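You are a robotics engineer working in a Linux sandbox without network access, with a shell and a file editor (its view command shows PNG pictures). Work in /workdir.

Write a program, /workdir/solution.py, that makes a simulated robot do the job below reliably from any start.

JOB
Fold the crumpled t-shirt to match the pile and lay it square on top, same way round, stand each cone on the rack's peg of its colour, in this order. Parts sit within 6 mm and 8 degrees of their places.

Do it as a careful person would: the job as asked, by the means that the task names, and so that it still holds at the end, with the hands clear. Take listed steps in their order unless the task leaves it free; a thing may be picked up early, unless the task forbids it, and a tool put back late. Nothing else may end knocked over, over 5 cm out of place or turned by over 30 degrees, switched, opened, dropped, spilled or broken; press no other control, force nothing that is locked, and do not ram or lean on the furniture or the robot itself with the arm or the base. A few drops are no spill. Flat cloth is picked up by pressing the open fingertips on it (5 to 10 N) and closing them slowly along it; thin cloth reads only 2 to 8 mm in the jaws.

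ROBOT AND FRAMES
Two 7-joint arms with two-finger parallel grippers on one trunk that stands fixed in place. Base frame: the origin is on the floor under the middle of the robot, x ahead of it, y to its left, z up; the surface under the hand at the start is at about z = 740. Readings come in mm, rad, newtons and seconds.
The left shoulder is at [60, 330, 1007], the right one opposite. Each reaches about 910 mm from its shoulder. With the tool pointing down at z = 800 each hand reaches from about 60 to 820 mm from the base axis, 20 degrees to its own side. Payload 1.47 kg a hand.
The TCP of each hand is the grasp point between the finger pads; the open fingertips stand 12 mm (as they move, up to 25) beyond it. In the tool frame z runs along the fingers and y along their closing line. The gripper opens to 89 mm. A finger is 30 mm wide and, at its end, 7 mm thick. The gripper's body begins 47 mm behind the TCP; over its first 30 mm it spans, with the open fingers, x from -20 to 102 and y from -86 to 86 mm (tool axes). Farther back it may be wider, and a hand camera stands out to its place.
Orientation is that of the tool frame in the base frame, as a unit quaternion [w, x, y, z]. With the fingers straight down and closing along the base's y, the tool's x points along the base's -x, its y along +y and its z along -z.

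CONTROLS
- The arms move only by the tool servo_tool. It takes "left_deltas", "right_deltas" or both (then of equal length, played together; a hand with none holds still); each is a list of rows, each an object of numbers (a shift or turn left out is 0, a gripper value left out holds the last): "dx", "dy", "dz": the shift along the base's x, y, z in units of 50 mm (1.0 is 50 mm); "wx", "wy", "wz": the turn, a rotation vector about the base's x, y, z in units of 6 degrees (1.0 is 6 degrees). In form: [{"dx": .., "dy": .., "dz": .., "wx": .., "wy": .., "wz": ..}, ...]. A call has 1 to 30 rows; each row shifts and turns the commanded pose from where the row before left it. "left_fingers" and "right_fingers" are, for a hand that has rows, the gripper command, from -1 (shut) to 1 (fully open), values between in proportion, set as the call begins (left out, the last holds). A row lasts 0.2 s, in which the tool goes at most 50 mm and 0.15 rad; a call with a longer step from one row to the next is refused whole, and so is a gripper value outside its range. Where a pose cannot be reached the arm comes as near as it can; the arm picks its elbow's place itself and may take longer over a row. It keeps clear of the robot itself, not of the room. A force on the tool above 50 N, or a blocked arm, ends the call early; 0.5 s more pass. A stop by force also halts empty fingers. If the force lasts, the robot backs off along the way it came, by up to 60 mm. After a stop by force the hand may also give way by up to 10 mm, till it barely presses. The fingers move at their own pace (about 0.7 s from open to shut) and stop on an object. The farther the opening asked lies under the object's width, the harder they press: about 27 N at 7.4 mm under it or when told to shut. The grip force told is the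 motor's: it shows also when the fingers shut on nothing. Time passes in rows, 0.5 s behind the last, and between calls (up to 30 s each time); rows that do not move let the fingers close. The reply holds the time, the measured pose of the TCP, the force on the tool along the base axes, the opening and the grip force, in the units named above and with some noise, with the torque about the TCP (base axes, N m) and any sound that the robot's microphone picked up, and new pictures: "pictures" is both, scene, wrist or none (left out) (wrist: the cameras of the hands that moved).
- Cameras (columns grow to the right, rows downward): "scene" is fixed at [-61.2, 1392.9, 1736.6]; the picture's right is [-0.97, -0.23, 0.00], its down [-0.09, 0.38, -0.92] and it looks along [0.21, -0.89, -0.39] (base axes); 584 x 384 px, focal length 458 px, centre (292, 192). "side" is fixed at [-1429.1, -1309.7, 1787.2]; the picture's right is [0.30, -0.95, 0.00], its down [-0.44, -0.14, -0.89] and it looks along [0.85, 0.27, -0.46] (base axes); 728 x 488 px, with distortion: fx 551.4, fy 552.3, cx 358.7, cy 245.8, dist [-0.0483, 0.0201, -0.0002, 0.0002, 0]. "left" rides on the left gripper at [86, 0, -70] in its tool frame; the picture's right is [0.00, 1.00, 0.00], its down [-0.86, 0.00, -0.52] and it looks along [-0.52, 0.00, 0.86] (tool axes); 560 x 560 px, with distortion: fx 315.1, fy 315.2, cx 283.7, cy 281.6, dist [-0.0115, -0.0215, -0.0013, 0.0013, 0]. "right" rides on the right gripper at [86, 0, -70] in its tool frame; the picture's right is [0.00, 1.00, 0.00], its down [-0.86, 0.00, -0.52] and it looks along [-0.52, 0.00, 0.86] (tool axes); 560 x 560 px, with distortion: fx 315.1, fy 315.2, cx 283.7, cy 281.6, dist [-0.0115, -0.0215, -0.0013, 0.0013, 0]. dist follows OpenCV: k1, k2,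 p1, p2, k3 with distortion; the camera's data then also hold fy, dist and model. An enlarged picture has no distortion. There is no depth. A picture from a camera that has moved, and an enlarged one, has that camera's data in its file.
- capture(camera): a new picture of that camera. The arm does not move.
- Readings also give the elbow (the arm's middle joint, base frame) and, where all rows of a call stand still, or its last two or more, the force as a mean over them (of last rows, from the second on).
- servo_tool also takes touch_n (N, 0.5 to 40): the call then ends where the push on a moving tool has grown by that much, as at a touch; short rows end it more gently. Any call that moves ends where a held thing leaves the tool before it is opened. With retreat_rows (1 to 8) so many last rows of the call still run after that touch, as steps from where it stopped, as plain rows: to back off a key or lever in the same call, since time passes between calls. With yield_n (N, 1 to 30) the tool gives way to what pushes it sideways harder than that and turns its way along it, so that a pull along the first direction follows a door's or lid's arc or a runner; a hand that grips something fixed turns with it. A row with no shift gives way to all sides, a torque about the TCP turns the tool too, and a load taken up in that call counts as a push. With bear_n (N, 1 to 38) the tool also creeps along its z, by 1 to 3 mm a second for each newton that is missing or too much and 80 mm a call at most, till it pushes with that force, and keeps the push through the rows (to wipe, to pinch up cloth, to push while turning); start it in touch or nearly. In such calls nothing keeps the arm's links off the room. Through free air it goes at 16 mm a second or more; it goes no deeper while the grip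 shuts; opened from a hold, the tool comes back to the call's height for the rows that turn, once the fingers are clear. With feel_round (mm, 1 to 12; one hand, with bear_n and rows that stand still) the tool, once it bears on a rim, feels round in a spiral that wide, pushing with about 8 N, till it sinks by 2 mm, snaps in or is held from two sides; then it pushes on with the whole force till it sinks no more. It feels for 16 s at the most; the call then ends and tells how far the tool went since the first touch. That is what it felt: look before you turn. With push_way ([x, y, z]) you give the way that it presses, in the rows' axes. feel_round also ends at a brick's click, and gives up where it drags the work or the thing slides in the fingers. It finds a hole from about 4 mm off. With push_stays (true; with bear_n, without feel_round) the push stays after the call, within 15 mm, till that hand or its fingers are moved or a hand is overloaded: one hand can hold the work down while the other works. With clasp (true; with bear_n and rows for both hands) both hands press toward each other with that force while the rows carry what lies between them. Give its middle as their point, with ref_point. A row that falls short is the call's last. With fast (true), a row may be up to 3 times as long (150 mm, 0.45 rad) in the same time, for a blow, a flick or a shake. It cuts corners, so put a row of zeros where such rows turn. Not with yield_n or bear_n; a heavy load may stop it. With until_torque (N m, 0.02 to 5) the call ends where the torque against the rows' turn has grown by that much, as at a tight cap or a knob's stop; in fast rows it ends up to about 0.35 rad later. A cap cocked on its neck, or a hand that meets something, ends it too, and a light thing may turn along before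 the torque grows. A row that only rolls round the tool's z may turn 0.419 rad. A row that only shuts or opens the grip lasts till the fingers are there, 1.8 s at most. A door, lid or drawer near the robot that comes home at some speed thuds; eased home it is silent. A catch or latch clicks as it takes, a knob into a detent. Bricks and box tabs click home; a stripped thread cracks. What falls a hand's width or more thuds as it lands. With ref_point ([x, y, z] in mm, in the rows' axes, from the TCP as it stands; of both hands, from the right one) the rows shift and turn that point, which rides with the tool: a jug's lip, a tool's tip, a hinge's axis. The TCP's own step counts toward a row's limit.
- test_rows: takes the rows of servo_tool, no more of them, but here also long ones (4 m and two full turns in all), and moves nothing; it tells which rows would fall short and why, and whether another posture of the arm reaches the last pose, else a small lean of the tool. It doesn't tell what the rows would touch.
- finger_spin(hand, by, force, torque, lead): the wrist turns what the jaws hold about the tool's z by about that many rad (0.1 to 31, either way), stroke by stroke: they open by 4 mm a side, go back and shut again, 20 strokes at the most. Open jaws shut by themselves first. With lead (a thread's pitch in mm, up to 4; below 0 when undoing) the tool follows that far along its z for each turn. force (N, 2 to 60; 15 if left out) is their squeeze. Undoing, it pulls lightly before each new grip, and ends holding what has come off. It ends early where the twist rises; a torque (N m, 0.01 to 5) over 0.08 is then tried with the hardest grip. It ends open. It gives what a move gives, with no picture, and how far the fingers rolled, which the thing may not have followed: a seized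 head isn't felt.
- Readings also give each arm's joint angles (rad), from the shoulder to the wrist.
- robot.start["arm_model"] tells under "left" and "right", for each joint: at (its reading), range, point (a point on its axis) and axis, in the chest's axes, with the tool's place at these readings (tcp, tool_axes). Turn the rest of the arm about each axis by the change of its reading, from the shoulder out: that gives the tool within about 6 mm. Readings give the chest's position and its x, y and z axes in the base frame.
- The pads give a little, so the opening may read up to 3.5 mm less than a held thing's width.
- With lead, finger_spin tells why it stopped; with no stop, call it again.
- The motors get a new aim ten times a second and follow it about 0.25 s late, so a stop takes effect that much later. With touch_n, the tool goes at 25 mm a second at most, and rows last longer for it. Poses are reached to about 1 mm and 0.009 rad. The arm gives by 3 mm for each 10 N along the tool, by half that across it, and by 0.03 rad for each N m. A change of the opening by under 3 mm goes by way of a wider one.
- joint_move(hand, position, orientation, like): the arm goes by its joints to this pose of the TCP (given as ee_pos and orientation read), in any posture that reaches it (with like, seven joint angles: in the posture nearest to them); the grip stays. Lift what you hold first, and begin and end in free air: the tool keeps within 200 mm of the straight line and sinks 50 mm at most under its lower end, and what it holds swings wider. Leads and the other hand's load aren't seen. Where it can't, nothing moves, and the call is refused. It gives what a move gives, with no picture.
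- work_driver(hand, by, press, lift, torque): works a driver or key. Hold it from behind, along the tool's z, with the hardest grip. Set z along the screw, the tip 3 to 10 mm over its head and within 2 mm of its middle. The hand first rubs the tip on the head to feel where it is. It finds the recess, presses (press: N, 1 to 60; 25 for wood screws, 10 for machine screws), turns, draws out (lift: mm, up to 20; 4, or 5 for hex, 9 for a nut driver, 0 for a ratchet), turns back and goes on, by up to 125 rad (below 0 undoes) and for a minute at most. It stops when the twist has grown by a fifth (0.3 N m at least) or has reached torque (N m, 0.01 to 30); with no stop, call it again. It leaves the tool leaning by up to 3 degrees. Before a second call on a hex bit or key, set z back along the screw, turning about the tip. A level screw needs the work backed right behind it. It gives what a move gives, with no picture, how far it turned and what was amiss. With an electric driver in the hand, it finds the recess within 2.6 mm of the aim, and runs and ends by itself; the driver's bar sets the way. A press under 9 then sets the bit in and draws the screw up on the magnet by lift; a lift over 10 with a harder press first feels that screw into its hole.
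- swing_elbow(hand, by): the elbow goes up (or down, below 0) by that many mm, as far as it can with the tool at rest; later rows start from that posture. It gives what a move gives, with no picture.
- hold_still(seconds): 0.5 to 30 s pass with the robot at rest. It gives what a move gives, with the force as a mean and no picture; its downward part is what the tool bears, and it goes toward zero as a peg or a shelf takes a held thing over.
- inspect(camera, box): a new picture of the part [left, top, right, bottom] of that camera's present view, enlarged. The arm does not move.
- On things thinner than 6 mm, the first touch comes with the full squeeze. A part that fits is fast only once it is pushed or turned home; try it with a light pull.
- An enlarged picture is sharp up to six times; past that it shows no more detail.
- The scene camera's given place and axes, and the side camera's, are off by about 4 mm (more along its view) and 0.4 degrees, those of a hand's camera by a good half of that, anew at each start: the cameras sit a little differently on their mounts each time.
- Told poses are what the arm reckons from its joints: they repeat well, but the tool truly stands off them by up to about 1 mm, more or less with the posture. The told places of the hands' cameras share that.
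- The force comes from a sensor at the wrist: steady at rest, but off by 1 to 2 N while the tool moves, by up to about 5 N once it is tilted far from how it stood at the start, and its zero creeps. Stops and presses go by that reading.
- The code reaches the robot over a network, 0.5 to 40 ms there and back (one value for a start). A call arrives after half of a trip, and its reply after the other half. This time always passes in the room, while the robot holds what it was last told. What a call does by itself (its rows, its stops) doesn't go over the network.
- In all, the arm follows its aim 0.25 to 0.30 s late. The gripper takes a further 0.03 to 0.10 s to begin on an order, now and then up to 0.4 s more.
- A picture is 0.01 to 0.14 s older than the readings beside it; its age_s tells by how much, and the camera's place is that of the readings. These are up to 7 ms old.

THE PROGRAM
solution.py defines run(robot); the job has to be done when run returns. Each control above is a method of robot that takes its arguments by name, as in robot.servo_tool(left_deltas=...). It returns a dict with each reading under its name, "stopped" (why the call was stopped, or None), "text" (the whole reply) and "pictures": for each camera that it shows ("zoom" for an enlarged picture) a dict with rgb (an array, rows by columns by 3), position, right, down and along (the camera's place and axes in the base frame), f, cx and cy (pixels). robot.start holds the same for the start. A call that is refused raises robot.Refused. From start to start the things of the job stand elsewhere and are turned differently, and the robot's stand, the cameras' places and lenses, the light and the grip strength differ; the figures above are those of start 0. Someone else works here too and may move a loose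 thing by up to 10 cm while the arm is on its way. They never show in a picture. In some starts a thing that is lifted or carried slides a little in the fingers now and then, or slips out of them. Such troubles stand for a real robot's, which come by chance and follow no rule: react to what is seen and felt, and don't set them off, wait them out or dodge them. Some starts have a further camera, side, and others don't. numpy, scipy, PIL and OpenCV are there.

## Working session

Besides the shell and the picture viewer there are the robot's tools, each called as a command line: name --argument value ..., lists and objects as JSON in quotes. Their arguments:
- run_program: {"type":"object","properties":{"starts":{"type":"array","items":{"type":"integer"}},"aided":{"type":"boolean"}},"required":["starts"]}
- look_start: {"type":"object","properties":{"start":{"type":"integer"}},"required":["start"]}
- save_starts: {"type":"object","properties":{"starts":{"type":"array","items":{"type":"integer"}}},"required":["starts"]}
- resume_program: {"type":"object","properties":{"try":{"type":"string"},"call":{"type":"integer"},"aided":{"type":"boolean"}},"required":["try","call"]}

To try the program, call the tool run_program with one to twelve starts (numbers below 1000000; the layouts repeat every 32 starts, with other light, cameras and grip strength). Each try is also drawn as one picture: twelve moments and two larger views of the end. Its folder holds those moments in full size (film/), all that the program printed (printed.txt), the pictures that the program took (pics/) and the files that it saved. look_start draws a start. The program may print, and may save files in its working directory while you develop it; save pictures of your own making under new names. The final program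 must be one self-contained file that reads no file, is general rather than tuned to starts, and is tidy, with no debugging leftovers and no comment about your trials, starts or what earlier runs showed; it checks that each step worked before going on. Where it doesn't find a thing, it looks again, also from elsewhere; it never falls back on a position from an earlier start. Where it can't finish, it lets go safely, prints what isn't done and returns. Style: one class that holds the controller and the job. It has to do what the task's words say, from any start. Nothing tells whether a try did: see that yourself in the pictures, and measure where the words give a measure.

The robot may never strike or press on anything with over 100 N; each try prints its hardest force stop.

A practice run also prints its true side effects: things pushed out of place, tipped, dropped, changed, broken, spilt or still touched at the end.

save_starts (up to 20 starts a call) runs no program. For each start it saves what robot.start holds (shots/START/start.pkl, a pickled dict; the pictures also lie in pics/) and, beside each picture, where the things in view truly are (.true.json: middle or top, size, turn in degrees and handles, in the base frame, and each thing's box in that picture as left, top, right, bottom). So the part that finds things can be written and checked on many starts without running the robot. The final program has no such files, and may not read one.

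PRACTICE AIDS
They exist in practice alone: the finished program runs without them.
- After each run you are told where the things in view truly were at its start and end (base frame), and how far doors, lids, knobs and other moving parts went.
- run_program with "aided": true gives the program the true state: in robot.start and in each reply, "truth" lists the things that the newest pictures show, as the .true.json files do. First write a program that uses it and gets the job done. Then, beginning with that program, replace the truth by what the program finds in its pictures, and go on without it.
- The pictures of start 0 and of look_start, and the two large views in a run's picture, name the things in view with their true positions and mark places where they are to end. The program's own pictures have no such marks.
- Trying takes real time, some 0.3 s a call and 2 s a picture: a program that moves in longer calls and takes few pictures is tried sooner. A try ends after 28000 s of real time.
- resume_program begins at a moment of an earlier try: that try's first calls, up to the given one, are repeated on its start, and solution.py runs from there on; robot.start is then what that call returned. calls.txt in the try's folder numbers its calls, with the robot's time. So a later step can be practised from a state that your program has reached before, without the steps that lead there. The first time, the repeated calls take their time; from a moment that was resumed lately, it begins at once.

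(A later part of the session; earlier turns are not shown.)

View /workdir/dev/v.jpg

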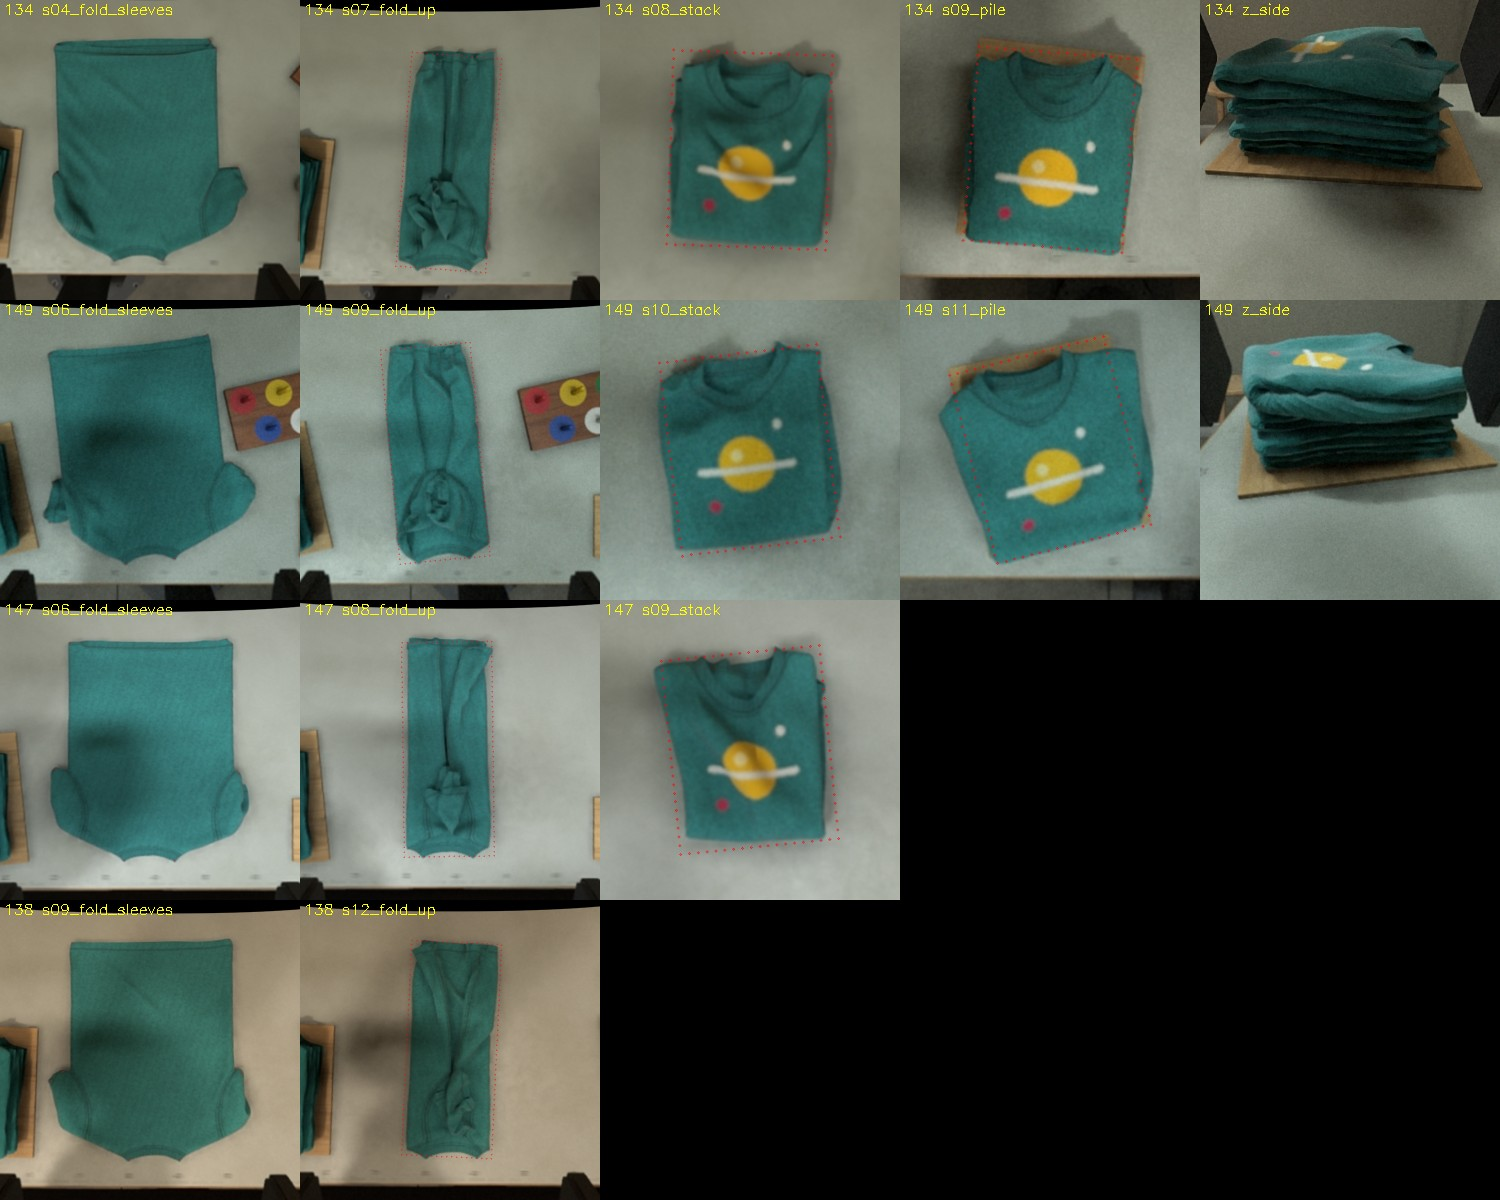

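```bash
cd /workdir; wc -l src/*.py; cat src/10_base.py
```

```text
  293 src/10_base.py
   49 src/20_cam.py
  193 src/30_cloth_vision.py
  285 src/40_cloth.py
  178 src/50_cone_vision.py
  295 src/60_cones.py
  143 src/70_job.py
    4 src/90_run.py
 1440 total
import collections
import contextlib
import itertools
import math
import operator

import cv2
import numpy as np
from scipy import ndimage, optimize, spatial
from scipy.spatial.transform import Rotation

HANDS = ("left", "right")
SIDE = {"left": 1.0, "right": -1.0}
SHOULDER = {"left": np.array([60.0, 330.0, 1007.0]), "right": np.array([60.0, -330.0, 1007.0])}
TOOL_DOWN = np.diag([-1.0, 1.0, -1.0])
FULL_OPEN = 89.0
TABLE = 740.0
OTHER = {"left": "right", "right": "left"}
AHEAD = {"left": math.pi, "right": -math.pi}
PARKED = {hand: np.array([300.0, side * 620.0, 1100.0, side * (math.pi + 0.6), 0.0, 0.0]) for hand, side in SIDE.items()}

PILE_TOP = TABLE + 68.0
PILE_SIZE = np.array([229.0, 189.0])
HALF_SHIRT = np.array([[6, 0], [0, 54], [9.5, 62], [44, 143], [125, 245], [200, 188], [180, 154], [429, 153]])
SHIRT = np.vstack([HALF_SHIRT, HALF_SHIRT[::-1] * [1, -1]])
SHIRT_LENGTH, SHIRT_WIDTH = 429.0, 306.0
PINCH, HANG = 24.0, 490.0
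PEEL = ((10, 60), (130, 210), (400, 290), (420, 455))
CHEST_FOLD, HEM_FOLD, CROSS_FOLD, SKEW = 86.0, 98.0, 220.0, 0.1
SIDE_STROKE, SIDE_RELEASE = 9.0, 32.0
SHOULDER_HOLD, SHOULDER_DEPTH, SHOULDER_PINCH = 72.0, 21.0, 34.0
SHOULDER_SLACK = 8.0
PACK_SIZE, PACK_INSET = np.array([220.0, 180.0]), 22.0
PATIENCE = 1000.0

RACK_TOP = TABLE + 15.5
RACK_SIZE = np.array([205.0, 125.0])
PEGS = {"red": (-72.0, 32.0), "yellow": (0.0, 32.0), "green": (72.0, 32.0), "blue": (-36.0, -32.0), "white": (36.0, -32.0)}
CONE_RADIUS = {"red": 21.0, "yellow": 20.5, "green": 19.5, "blue": 19.0, "white": 18.0}
THREAD_HUE = {"red": (0.8, -0.12), "yellow": (0.26, -1.1), "green": (-0.33, -0.48), "blue": (-0.16, 0.3), "white": (0.07, -0.14)}
CONE_HEIGHT, CONE_HOLD, PEG_HEIGHT = 85.0, 40.0, 40.0
CONE_OPEN, LYING_TILT = 58.0, 1.19
CAMERA_MOUNT = np.array([86.0, 0.0, -70.0])
CIRCLE = np.array([[math.cos(k * math.pi / 16), math.sin(k * math.pi / 16)] for k in range(32)])
UP = np.array([0.0, 0.0, 1.0])
POSE_SCALE = np.array([1.0, 1.0, 1.0, 60.0, 150.0, 150.0])
FIRST = operator.itemgetter(0)

Cone = collections.namedtuple("Cone", "colour base axis score")


def unit(v):
    v = np.asarray(v, float)
    return v / max(np.linalg.norm(v), 1e-9)


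def heading(angle):
    return np.array([math.cos(angle), math.sin(angle)])


def bearing(v):
    return math.atan2(v[1], v[0])


def wrap(angle):
    return (angle + math.pi) % (2 * math.pi) - math.pi


def tip_length(opening):
    """How far the fingertips stand beyond the TCP at this opening."""
    return math.sqrt(55.0 ** 2 - (opening / 2 - 9.0) ** 2) - 30.0


def tool_axes(pose):
    """A pose is x, y, z, the yaw of the tool and the lean of its fingers toward x and y."""
    lean = Rotation.from_rotvec([pose[5], -pose[4], 0.0])
    return (lean * Rotation.from_rotvec([0.0, 0.0, pose[3]])).as_matrix() @ TOOL_DOWN


def attitude(axes, near):
    """The yaw, taken next to a given one, and the lean of a tool with these axes."""
    along = axes[:, 2]
    lean = unit(along[:2]) * math.atan2(np.linalg.norm(along[:2]), -along[2])
    upright = Rotation.from_rotvec([lean[1], -lean[0], 0.0]).as_matrix().T @ axes
    return near + wrap(bearing(-upright[:, 0]) - near), lean


def tip_pose(point, yaw, lean=(0.0, 0.0), opening=0.0):
    """The pose that puts the middle between the fingertips at a point."""
    pose = np.array([*point, yaw, *lean], float)
    pose[:3] -= tool_axes(pose)[:, 2] * tip_length(opening)
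    return pose


def stretch_of(hand, pose):
    """How far from the shoulder the arm's wrist joint stands at this pose."""
    along = tool_axes(pose)[:, 2]
    wrist = pose[:3] - along * 247.0 - SHOULDER[hand]
    ahead = wrist @ along
    return math.hypot(ahead, np.linalg.norm(wrist - ahead * along) - 76.0)


def reaches(hand, pose):
    return 160.0 < stretch_of(hand, pose) < 634.0


def free_yaw(hand, point):
    """The yaw from which the wrist can turn equally far either way."""
    return bearing(np.subtract(point[:2], SHOULDER[hand][:2])) + SIDE[hand] * math.pi


def reach_pose(hand, point, yaw, lean=(0.0, 0.0), opening=0.0):
    """The pose with the fingertips at a point, leaning outward or inward as far as the reach asks."""
    outward = unit(np.subtract(point[:2], SHOULDER[hand][:2]))
    if stretch_of(hand, tip_pose(point, yaw, lean, opening)) < 400.0:
        outward = -outward
    poses = []
    for extra in np.arange(0.0, 1.3, 0.03):
        poses.append(tip_pose(point, yaw, lean + outward * extra, opening))
        if reaches(hand, poses[-1]):
            return poses[-1]
    return min(poses, key=lambda pose: abs(stretch_of(hand, pose) - 400.0))


def drawn_in(hand, pose):
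    """The level shift toward the shoulder that brings a pose within the arm's reach."""
    return unit(SHOULDER[hand][:2] - pose[:2]) * max(0.0, stretch_of(hand, pose) - 641.0)


def resting(pose, opening):
    """The pose raised so that the lowest corner of the fingertips takes the place of their middle."""
    axes = tool_axes(pose)
    return shifted(pose, dz=abs(axes[2, 0]) * 12.0 + abs(axes[2, 1]) * (opening / 2 + 5.0))


def across(v):
    return np.array([-v[1], v[0]])


def left_first(*points):
    """Points in the order in which the robot sees them from left to right."""
    return sorted(points, key=bearing, reverse=True)


def resampled(points, step):
    """Points at even steps along a closed polygon."""
    points = np.vstack([points, points[:1]])
    run = np.r_[0, np.cumsum(np.linalg.norm(np.diff(points, axis=0), axis=1))]
    marks = np.arange(0, run[-1], step)
    return np.stack([np.interp(marks, run, points[:, k]) for k in (0, 1)], 1)


def centre_of(points):
    return (points.min(0) + points.max(0)) / 2


def shifted(pose, dx=0.0, dy=0.0, dz=0.0):
    return pose + np.array([dx, dy, dz, 0.0, 0.0, 0.0])


def middle_of(cone):
    return cone.base + cone.axis * CONE_HEIGHT / 2


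def lying_cone(colour, middle, angle, score=1.0):
    axis = unit([*heading(angle), -0.08])
    return Cone(colour, np.array([*middle, TABLE + CONE_RADIUS[colour] - 2.5]) - axis * 41, axis, score)


def holding(base, axis, side, tilt):
    """The right hand's pose on a cone: tilted about its closing line toward a side, on which its camera is."""
    side = unit(side - axis * (side @ axis))
    x, z = axis * math.sin(tilt) + side * math.cos(tilt), side * math.sin(tilt) - axis * math.cos(tilt)
    point = base + axis * CONE_HOLD - z * (12.0 + 10.0 * math.cos(tilt))
    free = free_yaw("right", point)
    yaw, lean = attitude(np.array([x, np.cross(z, x), z]).T, free)
    return np.array([*point, np.clip(yaw, free - 2.95, free + 2.95), *lean])


def backed(pose, distance):
    """The pose drawn back along the fingers."""
    return shifted(pose, *(-distance * tool_axes(pose)[:, 2]))


class Trouble(Exception):
    """A step did not work."""


class Job:
    def __init__(self, robot):
        self.robot = robot
        self.state = dict(robot.start)
        self.edge = 200.0
        self.camera_error = np.zeros(3)
        self.cones = {}
        self.blocked = []
        self.tries = collections.Counter()

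    # ---- motion ----

    def call(self, control, **arguments):
        reply = getattr(self.robot, control)(**arguments)
        self.state.update(reply)
        return reply

    def axes(self, hand):
        w, x, y, z = self.state[hand + "_orientation"]
        return Rotation.from_quat([x, y, z, w]).as_matrix()

    def opening(self, hand):
        return float(self.state[hand + "_gripper_width"])

    def pose(self, hand):
        position = np.array(self.state[hand + "_ee_pos"], float)
        expected = bearing(position - SHOULDER[hand]) + SIDE[hand] * (self.state[hand + "_joint angles"][6] + math.pi)
        yaw, lean = attitude(self.axes(hand), expected)
        return np.array([*position, yaw, *lean])

    def tip(self, hand):
        return self.pose(hand)[:3] + self.axes(hand)[:, 2] * tip_length(self.opening(hand))

    def rows(self, paths, speed, turn=0.13):
        """Rows that take each hand through its poses, all hands passing their n-th poses together."""
        last = {hand: self.pose(hand) for hand in paths}
        rows = {hand: [] for hand in paths}
        for leg in zip(*paths.values()):
            count = 1
            for hand, goal in zip(paths, leg):
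                change = goal - last[hand]
                angle = abs(change[3]) + np.linalg.norm(change[4:])
                count = max(count, math.ceil(np.linalg.norm(change[:3]) / (0.2 * speed)), math.ceil(angle / turn))
            for hand, goal in zip(paths, leg):
                poses = np.linspace(last[hand], goal, count + 1)
                for a, b in zip(poses, poses[1:]):
                    spin = Rotation.from_matrix(tool_axes(b) @ tool_axes(a).T).as_rotvec(degrees=True) / 6.0
                    values = [*(b[:3] - a[:3]) / 50.0, *spin]
                    rows[hand].append(dict(zip(("dx", "dy", "dz", "wx", "wy", "wz"), map(float, values))))
                last[hand] = np.array(goal, float)
        return rows

    def move(self, paths, speed=240.0, fingers=None, rest=0, pictures="none", **options):
        paths = {hand: np.atleast_2d(path) for hand, path in paths.items()}
        rows = self.rows(paths, speed, 0.4 if options.get("fast") else 0.14)
        rows = {hand: own + [{"dx": 0.0}] * rest for hand, own in rows.items()}
        count = len(next(iter(rows.values())))
        for first in range(0, count, 30):
            arguments = {hand + "_deltas": own[first:first + 30] for hand, own in rows.items()}
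            for hand, opening in (fingers or {}).items():
                arguments[hand + "_fingers"] = float(np.clip(2 * opening / FULL_OPEN - 1, -1, 1))
            reply = self.call("servo_tool", pictures=pictures if first + 30 >= count else "none", **arguments, **options)
            if reply["stopped"]:
                break
        return reply

    def grip(self, fingers, rows=1, **options):
        arguments = {hand + "_deltas": [{"dx": 0.0}] * rows for hand in fingers}
        for hand, opening in fingers.items():
            arguments[hand + "_fingers"] = float(np.clip(2 * opening / FULL_OPEN - 1, -1, 1))
        return self.call("servo_tool", **arguments, **options)

    def lift_clear(self, *hands, height=TABLE + 170.0):
        """Raises low hands straight up, above everything that stands on the table."""
        low = {hand: self.pose(hand) for hand in hands if self.pose(hand)[2] < height - 15}
        if low:
            self.move({hand: reach_pose(hand, [*self.tip(hand)[:2], height - 20], pose[3], pose[4:], self.opening(hand))
                       for hand, pose in low.items()})

    def travel(self, poses, **options):
        """Takes hands through the air to these poses; a hand that has none gets out of the way."""
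        self.lift_clear(*HANDS)
        idle = {hand: PARKED[hand] for hand in HANDS
                if hand not in poses and np.linalg.norm(self.pose(hand)[:3] - PARKED[hand][:3]) > 30}
        for hand in idle:
            if SIDE[hand] * (self.pose(hand)[1] - poses[OTHER[hand]][1]) < 150:
                self.move({hand: idle[hand]}, 450.0, fast=True)
        poses = {**idle, **poses}
        reply = self.move(poses, 450.0, fast=True, **options)
        for hand, pose in poses.items():
            angles = self.state[hand + "_joint angles"]
            if abs(angles[2]) > 1.1 or np.linalg.norm(self.pose(hand)[:3] - pose[:3]) > 15:
                self.unwind(hand, pose)
        return reply

    def unwind(self, hand, pose):
        """Brings an arm to a pose in free air with its elbow up."""
        azimuth = bearing(pose[:2] - SHOULDER[hand][:2])
        like = [-SIDE[hand] * azimuth, 0.0, 0.0, 1.6, 0.0, 1.4, SIDE[hand] * (pose[3] - azimuth) - math.pi]
        x, y, z, w = Rotation.from_matrix(tool_axes(pose)).as_quat()
        try:
            self.call("joint_move", hand=hand, position=pose[:3].tolist(), orientation=[w, x, y, z], like=like)
        except self.robot.Refused:
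            self.call("swing_elbow", hand=hand, by=150.0)
            self.move({hand: pose})
```

```bash
cd /workdir; cat src/40_cloth.py
```

```text
    # ---- handling cloth ----

    def pinch_pose(self, hand, point, closing, opening, camera=None, lean=0.0):
        """A pose that sets both fingertips down at a point: the tool leans only about its closing line."""
        camera = free_yaw(hand, point) if camera is None else camera
        choices = []
        for turn in np.arange(-1.5, 1.51, 0.1):
            yaw = camera + wrap(2 * (closing + turn + math.pi / 2 - camera)) / 2
            if abs(yaw - free_yaw(hand, point)) > 2.8:
                continue
            for tilt in np.arange(-0.9, 0.55, 0.05):
                toward = heading(yaw) * tilt
                contact = point[:2] + unit(toward) * 10 * min(1.0, abs(tilt) / 0.2)
                pose = resting(tip_pose([*contact, point[2]], yaw, toward, opening), opening)
                if reaches(hand, shifted(pose, dz=20)):
                    choices.append((abs(turn) + 1.3 * abs(tilt - lean), pose))
        if not choices:
            raise Trouble("the cloth is out of reach")
        return min(choices, key=lambda choice: choice[0])[1]

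    def pinch(self, poses, opening, least):
        """Presses open fingertips on cloth and shuts them; tells which hands hold some."""
        fingers = dict.fromkeys(poses, opening)
        paths = {}
        for hand, pose in poses.items():
            above = reach_pose(hand, [*backed(pose, -24)[:2], TABLE + 150], pose[3], pose[4:], opening)
            paths[hand] = [pose] if self.pose(hand)[2] < pose[2] + 55 else [above, shifted(pose, dz=30), pose]
        self.move(paths, fingers=fingers)
        self.grip(fingers, rows=2, bear_n=7)
        self.grip(dict.fromkeys(poses, 0.0))
        self.move({hand: shifted(self.pose(hand), dz=14) for hand in poses}, rest=2)
        return [hand for hand in poses if self.opening(hand) > least]

    def holds_cloth(self, hand):
        return self.opening(hand) > 0.7

    def take(self, poses, opening=PINCH, least=1.75):
        """Pinches cloth with each of these hands, trying again with wider fingers where one missed."""
        self.travel({hand: reach_pose(hand, [*pose[:2], TABLE + 230], pose[3], pose[4:]) for hand, pose in poses.items()})
        missed = dict(poses)
        for wider in (0.0, 6.0, 12.0):
            held = self.pinch(missed, opening + wider, least if wider < 12 else 1.3)
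            missed = {hand: pose for hand, pose in missed.items() if hand not in held}
            if not missed:
                return
            self.grip(dict.fromkeys(missed, opening + wider + 6))
        self.let_go(poses)
        raise Trouble("the cloth was not caught")

    def carry(self, paths, speed=240.0, **options):
        """Moves held cloth, going on more slowly after a brief snag, and checks that it is still held."""
        lead = next(iter(paths))
        points = np.vstack([self.pose(lead), paths[lead]])[:, :3]
        reply = self.move(paths, speed, **options)
        if reply["stopped"] and all(map(self.holds_cloth, paths)):
            gaps = np.linalg.norm(points - self.pose(lead)[:3], axis=1)
            leg = np.argmin(gaps[:-1] + gaps[1:] - np.linalg.norm(np.diff(points, axis=0), axis=1))
            reply = self.move({hand: path[leg:] for hand, path in paths.items()}, speed / 2, **options)
        if reply["stopped"] or not all(map(self.holds_cloth, paths)):
            self.lay_anyhow(paths)
            raise Trouble("the cloth got away")

    def lay_anyhow(self, hands):
        """Lets go with all hands but one that still holds the shirt, and draws it out in the lane with that one."""
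        holding = [hand for hand in hands if self.holds_cloth(hand)][-1:]
        for hand in hands:
            if hand not in holding:
                self.grip({hand: 40.0}, rows=2)
                self.lift_clear(hand)
                self.move({hand: PARKED[hand]})
        for hand in holding:
            via, goal = self.diagonal(SIDE[hand])
            self.move({hand: self.drawing(hand, via, goal, HANG, SIDE[hand] * math.pi)})
            self.let_go([hand], unit(goal - via) * 20)

    def let_go(self, hands, way=(0.0, 0.0), opening=16.0):
        """Opens the fingers a little, strokes the cloth's edge along a way and rises."""
        self.grip(dict.fromkeys(hands, opening))
        paths = {}
        for hand in hands:
            tip, pose = self.tip(hand), self.pose(hand)
            paths[hand] = [reach_pose(hand, tip + step, pose[3], pose[4:], opening)
                           for step in ([*way, 0.0], [*np.multiply(way, 1.3), 30.0], [*np.multiply(way, 1.3), 170.0])]
        self.move(paths, 160.0)

    # ---- spreading the shirt ----

    def diagonal(self, side):
        """The far and the near end of a line through the lane that ends on one side of it."""
        return np.array([[self.edge + 480, self.far_lane - side * 90], [self.edge + 90, self.lane + side * 130]])

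    def drawing(self, hand, via, goal, height, yaw):
        """The poses that draw held cloth by way of one point to a goal and set it down there."""
        top = reach_pose(hand, [*via, TABLE + height], (self.pose(hand)[3] + yaw) / 2)
        return [shifted(top, *drawn_in(hand, top)),
                reach_pose(hand, [*(goal + unit(via - goal) * 140), TABLE + 200], yaw),
                resting(reach_pose(hand, [*goal, TABLE + 5], yaw), 0.0)]

    def drag_out(self, outline, angle, via, goal, height):
        """Draws the shirt along a line by a sleeve or a corner that points this way, which unravels it."""
        way = heading(angle)
        cuffs = [(a, b) for a, b in self.straight_sides(outline, 70, 112, 0.13) if across(unit(a - b)) @ way > 0.55]
        if cuffs:
            a, b = max(cuffs, key=lambda cuff: (cuff[0] + cuff[1]) @ way)
            inward = across(unit(b - a))
            point = a + unit(b - a) * 15 + inward * 11
        else:
            point = outline[np.argmax(outline @ heading(angle - 0.4))]
            inward = unit(outline.mean(0) - point)
            point = point + inward * 14
        pose = self.pinch_pose("left", np.r_[point, TABLE + 3], bearing(inward), PINCH)
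        self.take({"left": pose})
        via = np.array([max(via[0], point[0] - 100), via[1]])
        free = free_yaw("left", goal)
        yaw = np.clip(pose[3] + wrap(bearing(via - goal) - bearing(inward)) - 1.3, free - 2.8, free + 2.8)
        self.carry({"left": self.drawing("left", via, goal, height, yaw)})
        self.let_go(["left"], unit(goal - via) * 20)

    @staticmethod
    def both(x, y, z, span, yaws, inward):
        """Poses for the two hands side by side, their fingers leaning inward."""
        return {hand: resting(reach_pose(hand, [x, y + side * span / 2, z], yaws[hand], (0.0, -side * inward)), 0.0)
                for hand, side in SIDE.items()}

    def carry_both(self, stations, speed=240.0, **options):
        self.carry({hand: [station[hand] for station in stations] for hand in HANDS}, speed, **options)

    def stretch(self, station, span, step, widest):
        """Draws the hands apart till the cloth between them is taut."""
        def pull():
            return self.state["right_ft_force"][1] - self.state["left_ft_force"][1]

        slack = pull()
        while span < widest and pull() < slack + 2.5:
            span += step
            self.carry_both([station(span)], rest=2)
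        return span

    def lay_by_ends(self, outline, left, right):
        """Lifts the shirt by two far corners, such as its sleeves, and lays it out away from the robot."""
        poses = {}
        for hand, corner in zip(HANDS, (left, right)):
            inward = unit(outline[np.linalg.norm(outline - corner, axis=1) < 35].mean(0) - corner)
            poses[hand] = self.pinch_pose(hand, np.r_[corner + inward * 17, TABLE + 3], bearing(inward), PINCH)
        self.take(poses)
        start, y = max(self.edge + 20, 235.0), self.wide_lane
        span = min(405.0, np.linalg.norm(left - right) - 25)

        def hanging(span):
            return self.both(start, y - 50, TABLE + 365, span, AHEAD, 0.3)

        rise = {hand: reach_pose(hand, self.tip(hand) + [0, 0, 150], self.pose(hand)[3]) for hand in HANDS}
        self.carry_both([rise, self.both(start + 130, y, TABLE + 365, span - 15, AHEAD, 0.3), hanging(span)], rest=2)
        span = self.stretch(hanging, span + 5, 15, 480)
        self.carry_both([self.both(start + 60, y - 50, TABLE + 290, span, AHEAD, 0.3),
                         self.both(start + 370, y, TABLE + 45, span, AHEAD, 0.3),
                         self.both(start + 400, y, TABLE + 8, span - 10, AHEAD, 0.3)])
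        self.let_go(HANDS)

    def lay_by_hem(self, outline, left, right):
        """Lifts the shirt by its hem corners and lays it out flat with the collar next to the robot."""
        along = unit(left - right)
        inward = across(along) * np.sign((outline.mean(0) - left) @ across(along))
        turn, poses, yaws = wrap(math.pi / 2 - bearing(along)), {}, {}
        for hand, corner in zip(HANDS, (left, right)):
            point = np.r_[corner - SIDE[hand] * along * 16 + inward * 9, TABLE + 3]
            outward = 1.5 * AHEAD[hand]
            yaws[hand] = outward if abs(outward - turn - free_yaw(hand, point)) < 3.0 else outward - AHEAD[hand]
            poses[hand] = self.pinch_pose(hand, point, bearing(inward), 27.0, yaws[hand] - turn)
        self.take(poses, 27.0, 2.2)
        span = np.linalg.norm(left - right) - 32
        near, start = max(self.edge - 80, 200.0), max(self.edge - 50, 200.0)
        end = max(self.edge + 435, start + 470)

        def hanging(span):
            return self.both(start, self.lane, TABLE + 455, span, yaws, 0.1)

        rising = [self.both(near + x, self.lane, TABLE + z, span - 10, yaws, 0.1) for x, z in PEEL[0 if inward[0] > 0.7 else 2:]]
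        self.carry_both(rising + [hanging(span - 12)], rest=2)
        span = self.stretch(hanging, span - 6, 8, 290)
        self.carry_both([self.both(start + 110, self.lane, TABLE + 385, span, yaws, 0.1),
                         self.both(end - 45, self.far_lane, TABLE + 50, span, yaws, 0.1),
                         self.both(end - 15, self.far_lane, TABLE + 12, span, yaws, 0.1),
                         self.both(end, self.far_lane, TABLE + 5, span, yaws, 0.1)])
        self.let_go(HANDS, (22.0, 0.0))

    def edge_poses(self, points, inward, opening):
        """Poses for pinching an edge with both hands, each camera turned away from the other hand if the wrist allows."""
        poses = {}
        for hand, point in points.items():
            free = free_yaw(hand, point)
            turn = wrap(bearing(points[OTHER[hand]][:2] - point[:2]) - free)
            camera = free + turn - math.copysign(math.pi, turn) * (abs(turn) > 2.75)
            poses[hand] = self.pinch_pose(hand, point, bearing(inward), opening, camera, 0.25)
        return poses

    # ---- folding ----

    def turn_over(self, arcs, layers):
        """Turns held edges over: each hand follows an arc given by its end, its height and its last lean."""
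        paths = {}
        for hand, (end, height, lean) in arcs.items():
            pose, start, paths[hand] = self.pose(hand), self.tip(hand)[:2], []
            for share in (0.2, 0.36, 0.5, 0.64, 0.78, 0.9, 1.0):
                point = start + (end - start) * (1 - math.cos(share * math.pi)) / 2
                z = TABLE + 3 + 2.0 * layers * share + height * math.sin(share * math.pi)
                paths[hand].append(resting(reach_pose(hand, [*point, z], pose[3], pose[4:] + (lean - pose[4:]) * share), 0.0))
        self.carry(paths, 200.0)

    def fold_side(self, hand, frame, seen, goal, height, layers, lean):
        """Folds a side inward, taking one of its points from where it is seen to a goal."""
        outward = across(frame[1]) * SIDE[hand]
        point = np.r_[self.from_frame(frame, seen, SIDE[hand]), TABLE + 3]
        self.take({hand: self.pinch_pose(hand, point, bearing(outward), PINCH)})
        self.turn_over({hand: (self.from_frame(frame, goal, SIDE[hand]), height, outward * lean)}, layers)
        self.let_go([hand], -outward * SIDE_STROKE, SIDE_RELEASE)

    def sleeve_end(self, outline, frame, side):
        """The point, in the shirt's frame, by which to take a sleeve."""
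        flat = self.in_frame(frame, outline, side)
        sleeve = flat[(flat[:, 0] > 60) & (flat[:, 0] < 215)]
        tip = sleeve[np.argmax(sleeve[:, 1] - 0.25 * abs(sleeve[:, 0] - 125))]
        inward = unit(unit(flat[np.linalg.norm(flat - tip, axis=1) < 35].mean(0) - tip) + [0.0, -1.0])
        return tip + inward * 15

    def fold_sleeve(self, hand, outline, frame):
        seen = self.sleeve_end(outline, frame, SIDE[hand])
        radius = seen[1] - CHEST_FOLD
        self.fold_side(hand, frame, seen, (seen[0] - SKEW * radius, CHEST_FOLD - radius), 0.7 * radius, 4 if hand == "left" else 6, 0.4)

    def hem_corner(self, outline, frame, side):
        """The point, in the shirt's frame, that sticks out most on one side of the hem."""
        flat = self.in_frame(frame, outline, side)
        return flat[np.argmax(flat @ [0.55, 1.0])]

    def fold_hem_corner(self, hand, frame, corner):
        radius = SHIRT_WIDTH / 2 - 12 - HEM_FOLD
        goal = min(SHIRT_LENGTH - 24, corner[0] + 45), HEM_FOLD - radius
        self.fold_side(hand, frame, corner - [8 + 0.2 * max(0.0, corner[0] - 375), 13], goal, 0.8 * radius, 3, 0.7)

    def pat_sleeves(self, frame):
        """Presses the folded-in sleeves flat."""
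        hand = "left" if frame[0][1] > 0 else "right"
        for opening, places in ((52.0, (72.0, 106.0, 140.0)), (16.0, (150.0, 118.0, 86.0))):
            poses = [self.pinch_pose(hand, np.r_[self.from_frame(frame, (place, 0.0)), TABLE + 14], bearing(across(frame[1])), opening)
                     for place in places]
            if self.pose(hand)[2] > TABLE + 130:
                self.travel({hand: shifted(poses[0], dz=170)}, fingers={hand: opening})
            self.move({hand: [shifted(pose, dz=dz) for pose in poses for dz in (48, 48, 0, 0, 48)]}, fingers={hand: opening})

    def fold_across(self, outline, frame):
        """Folds the collar end of the strip over its hem end."""
        flat = self.in_frame(frame, outline)
        edges = abs(self.edges_at(outline, frame, [50.0])[0, ::-1])
        aside = {hand: side * min(SHOULDER_HOLD, edge - 15.0) for (hand, side), edge in zip(SIDE.items(), edges)}
        held = {hand: flat[abs(flat[:, 1] - aside[hand]) < 6][:, 0].min() + SHOULDER_DEPTH for hand in HANDS}
        points = {hand: np.r_[self.from_frame(frame, (held[hand], aside[hand])), TABLE + 6] for hand in HANDS}
        self.take(self.edge_poses(points, -frame[1], SHOULDER_PINCH), SHOULDER_PINCH)
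        self.turn_over({hand: (self.from_frame(frame, (2 * CROSS_FOLD - held[hand], aside[hand] - side * SHOULDER_SLACK)), 0.6 * (CROSS_FOLD - held[hand]),
                               -across(frame[1]) * side * 0.25) for hand, side in SIDE.items()}, 9)
        self.let_go(HANDS, frame[1] * 10, 30.0)
        self.shirt = self.from_frame(frame, (1.5 * CROSS_FOLD, 0.0))

    def lay_on_pile(self, shape, frame, floor):
        """Lifts the folded shirt, of this shape in its frame, by the corners of its fold and lays it on the pile."""
        fold = np.percentile(shape[:, 0], 2)
        cut = shape[abs(shape[:, 0] - fold - 30) < 4][:, 1]
        aside = {"left": cut.max() - PACK_INSET, "right": cut.min() + PACK_INSET}
        held = {hand: np.array([shape[abs(shape[:, 1] - aside[hand]) < 6][:, 0].min() + 14.0, aside[hand]]) for hand in HANDS}
        poses = self.edge_poses({hand: np.r_[self.from_frame(frame, held[hand]), floor + 6] for hand in HANDS}, frame[1], 44.0)
        self.take(poses, 44.0, 2.2)
        drop = -fold - held["left"][0]

        def at(place, ahead, z, lean=0.0):
            turn = wrap(bearing(place[1]) - bearing(frame[1]))
            station = {hand: resting(reach_pose(hand, [*self.from_frame(place, held[hand] + [ahead, -side * 4.0]), z], poses[hand][3] + turn,
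                                                place[1] * lean - side * across(place[1]) * 0.25), 0.0) for hand, side in SIDE.items()}
            return {hand: shifted(pose, *drawn_in("right", station["right"])) for hand, pose in station.items()}

        high = PILE_TOP + drop + 25
        self.carry_both([at(frame, drop * 0.2, floor + drop * 0.6), at(frame, drop * 0.5, high), at(self.pile, drop + 10, high)], 160.0, rest=2)
        self.carry_both([at(self.pile, drop * 0.8, PILE_TOP + drop * 0.85), at(self.pile, drop * 0.45, PILE_TOP + drop * 0.6),
                         at(self.pile, 15, PILE_TOP + 50, 0.4), at(self.pile, 4, PILE_TOP + 12, 0.4)], 110.0, rest=1)
        self.let_go(HANDS, -self.pile[1] * 14, 24.0)
```

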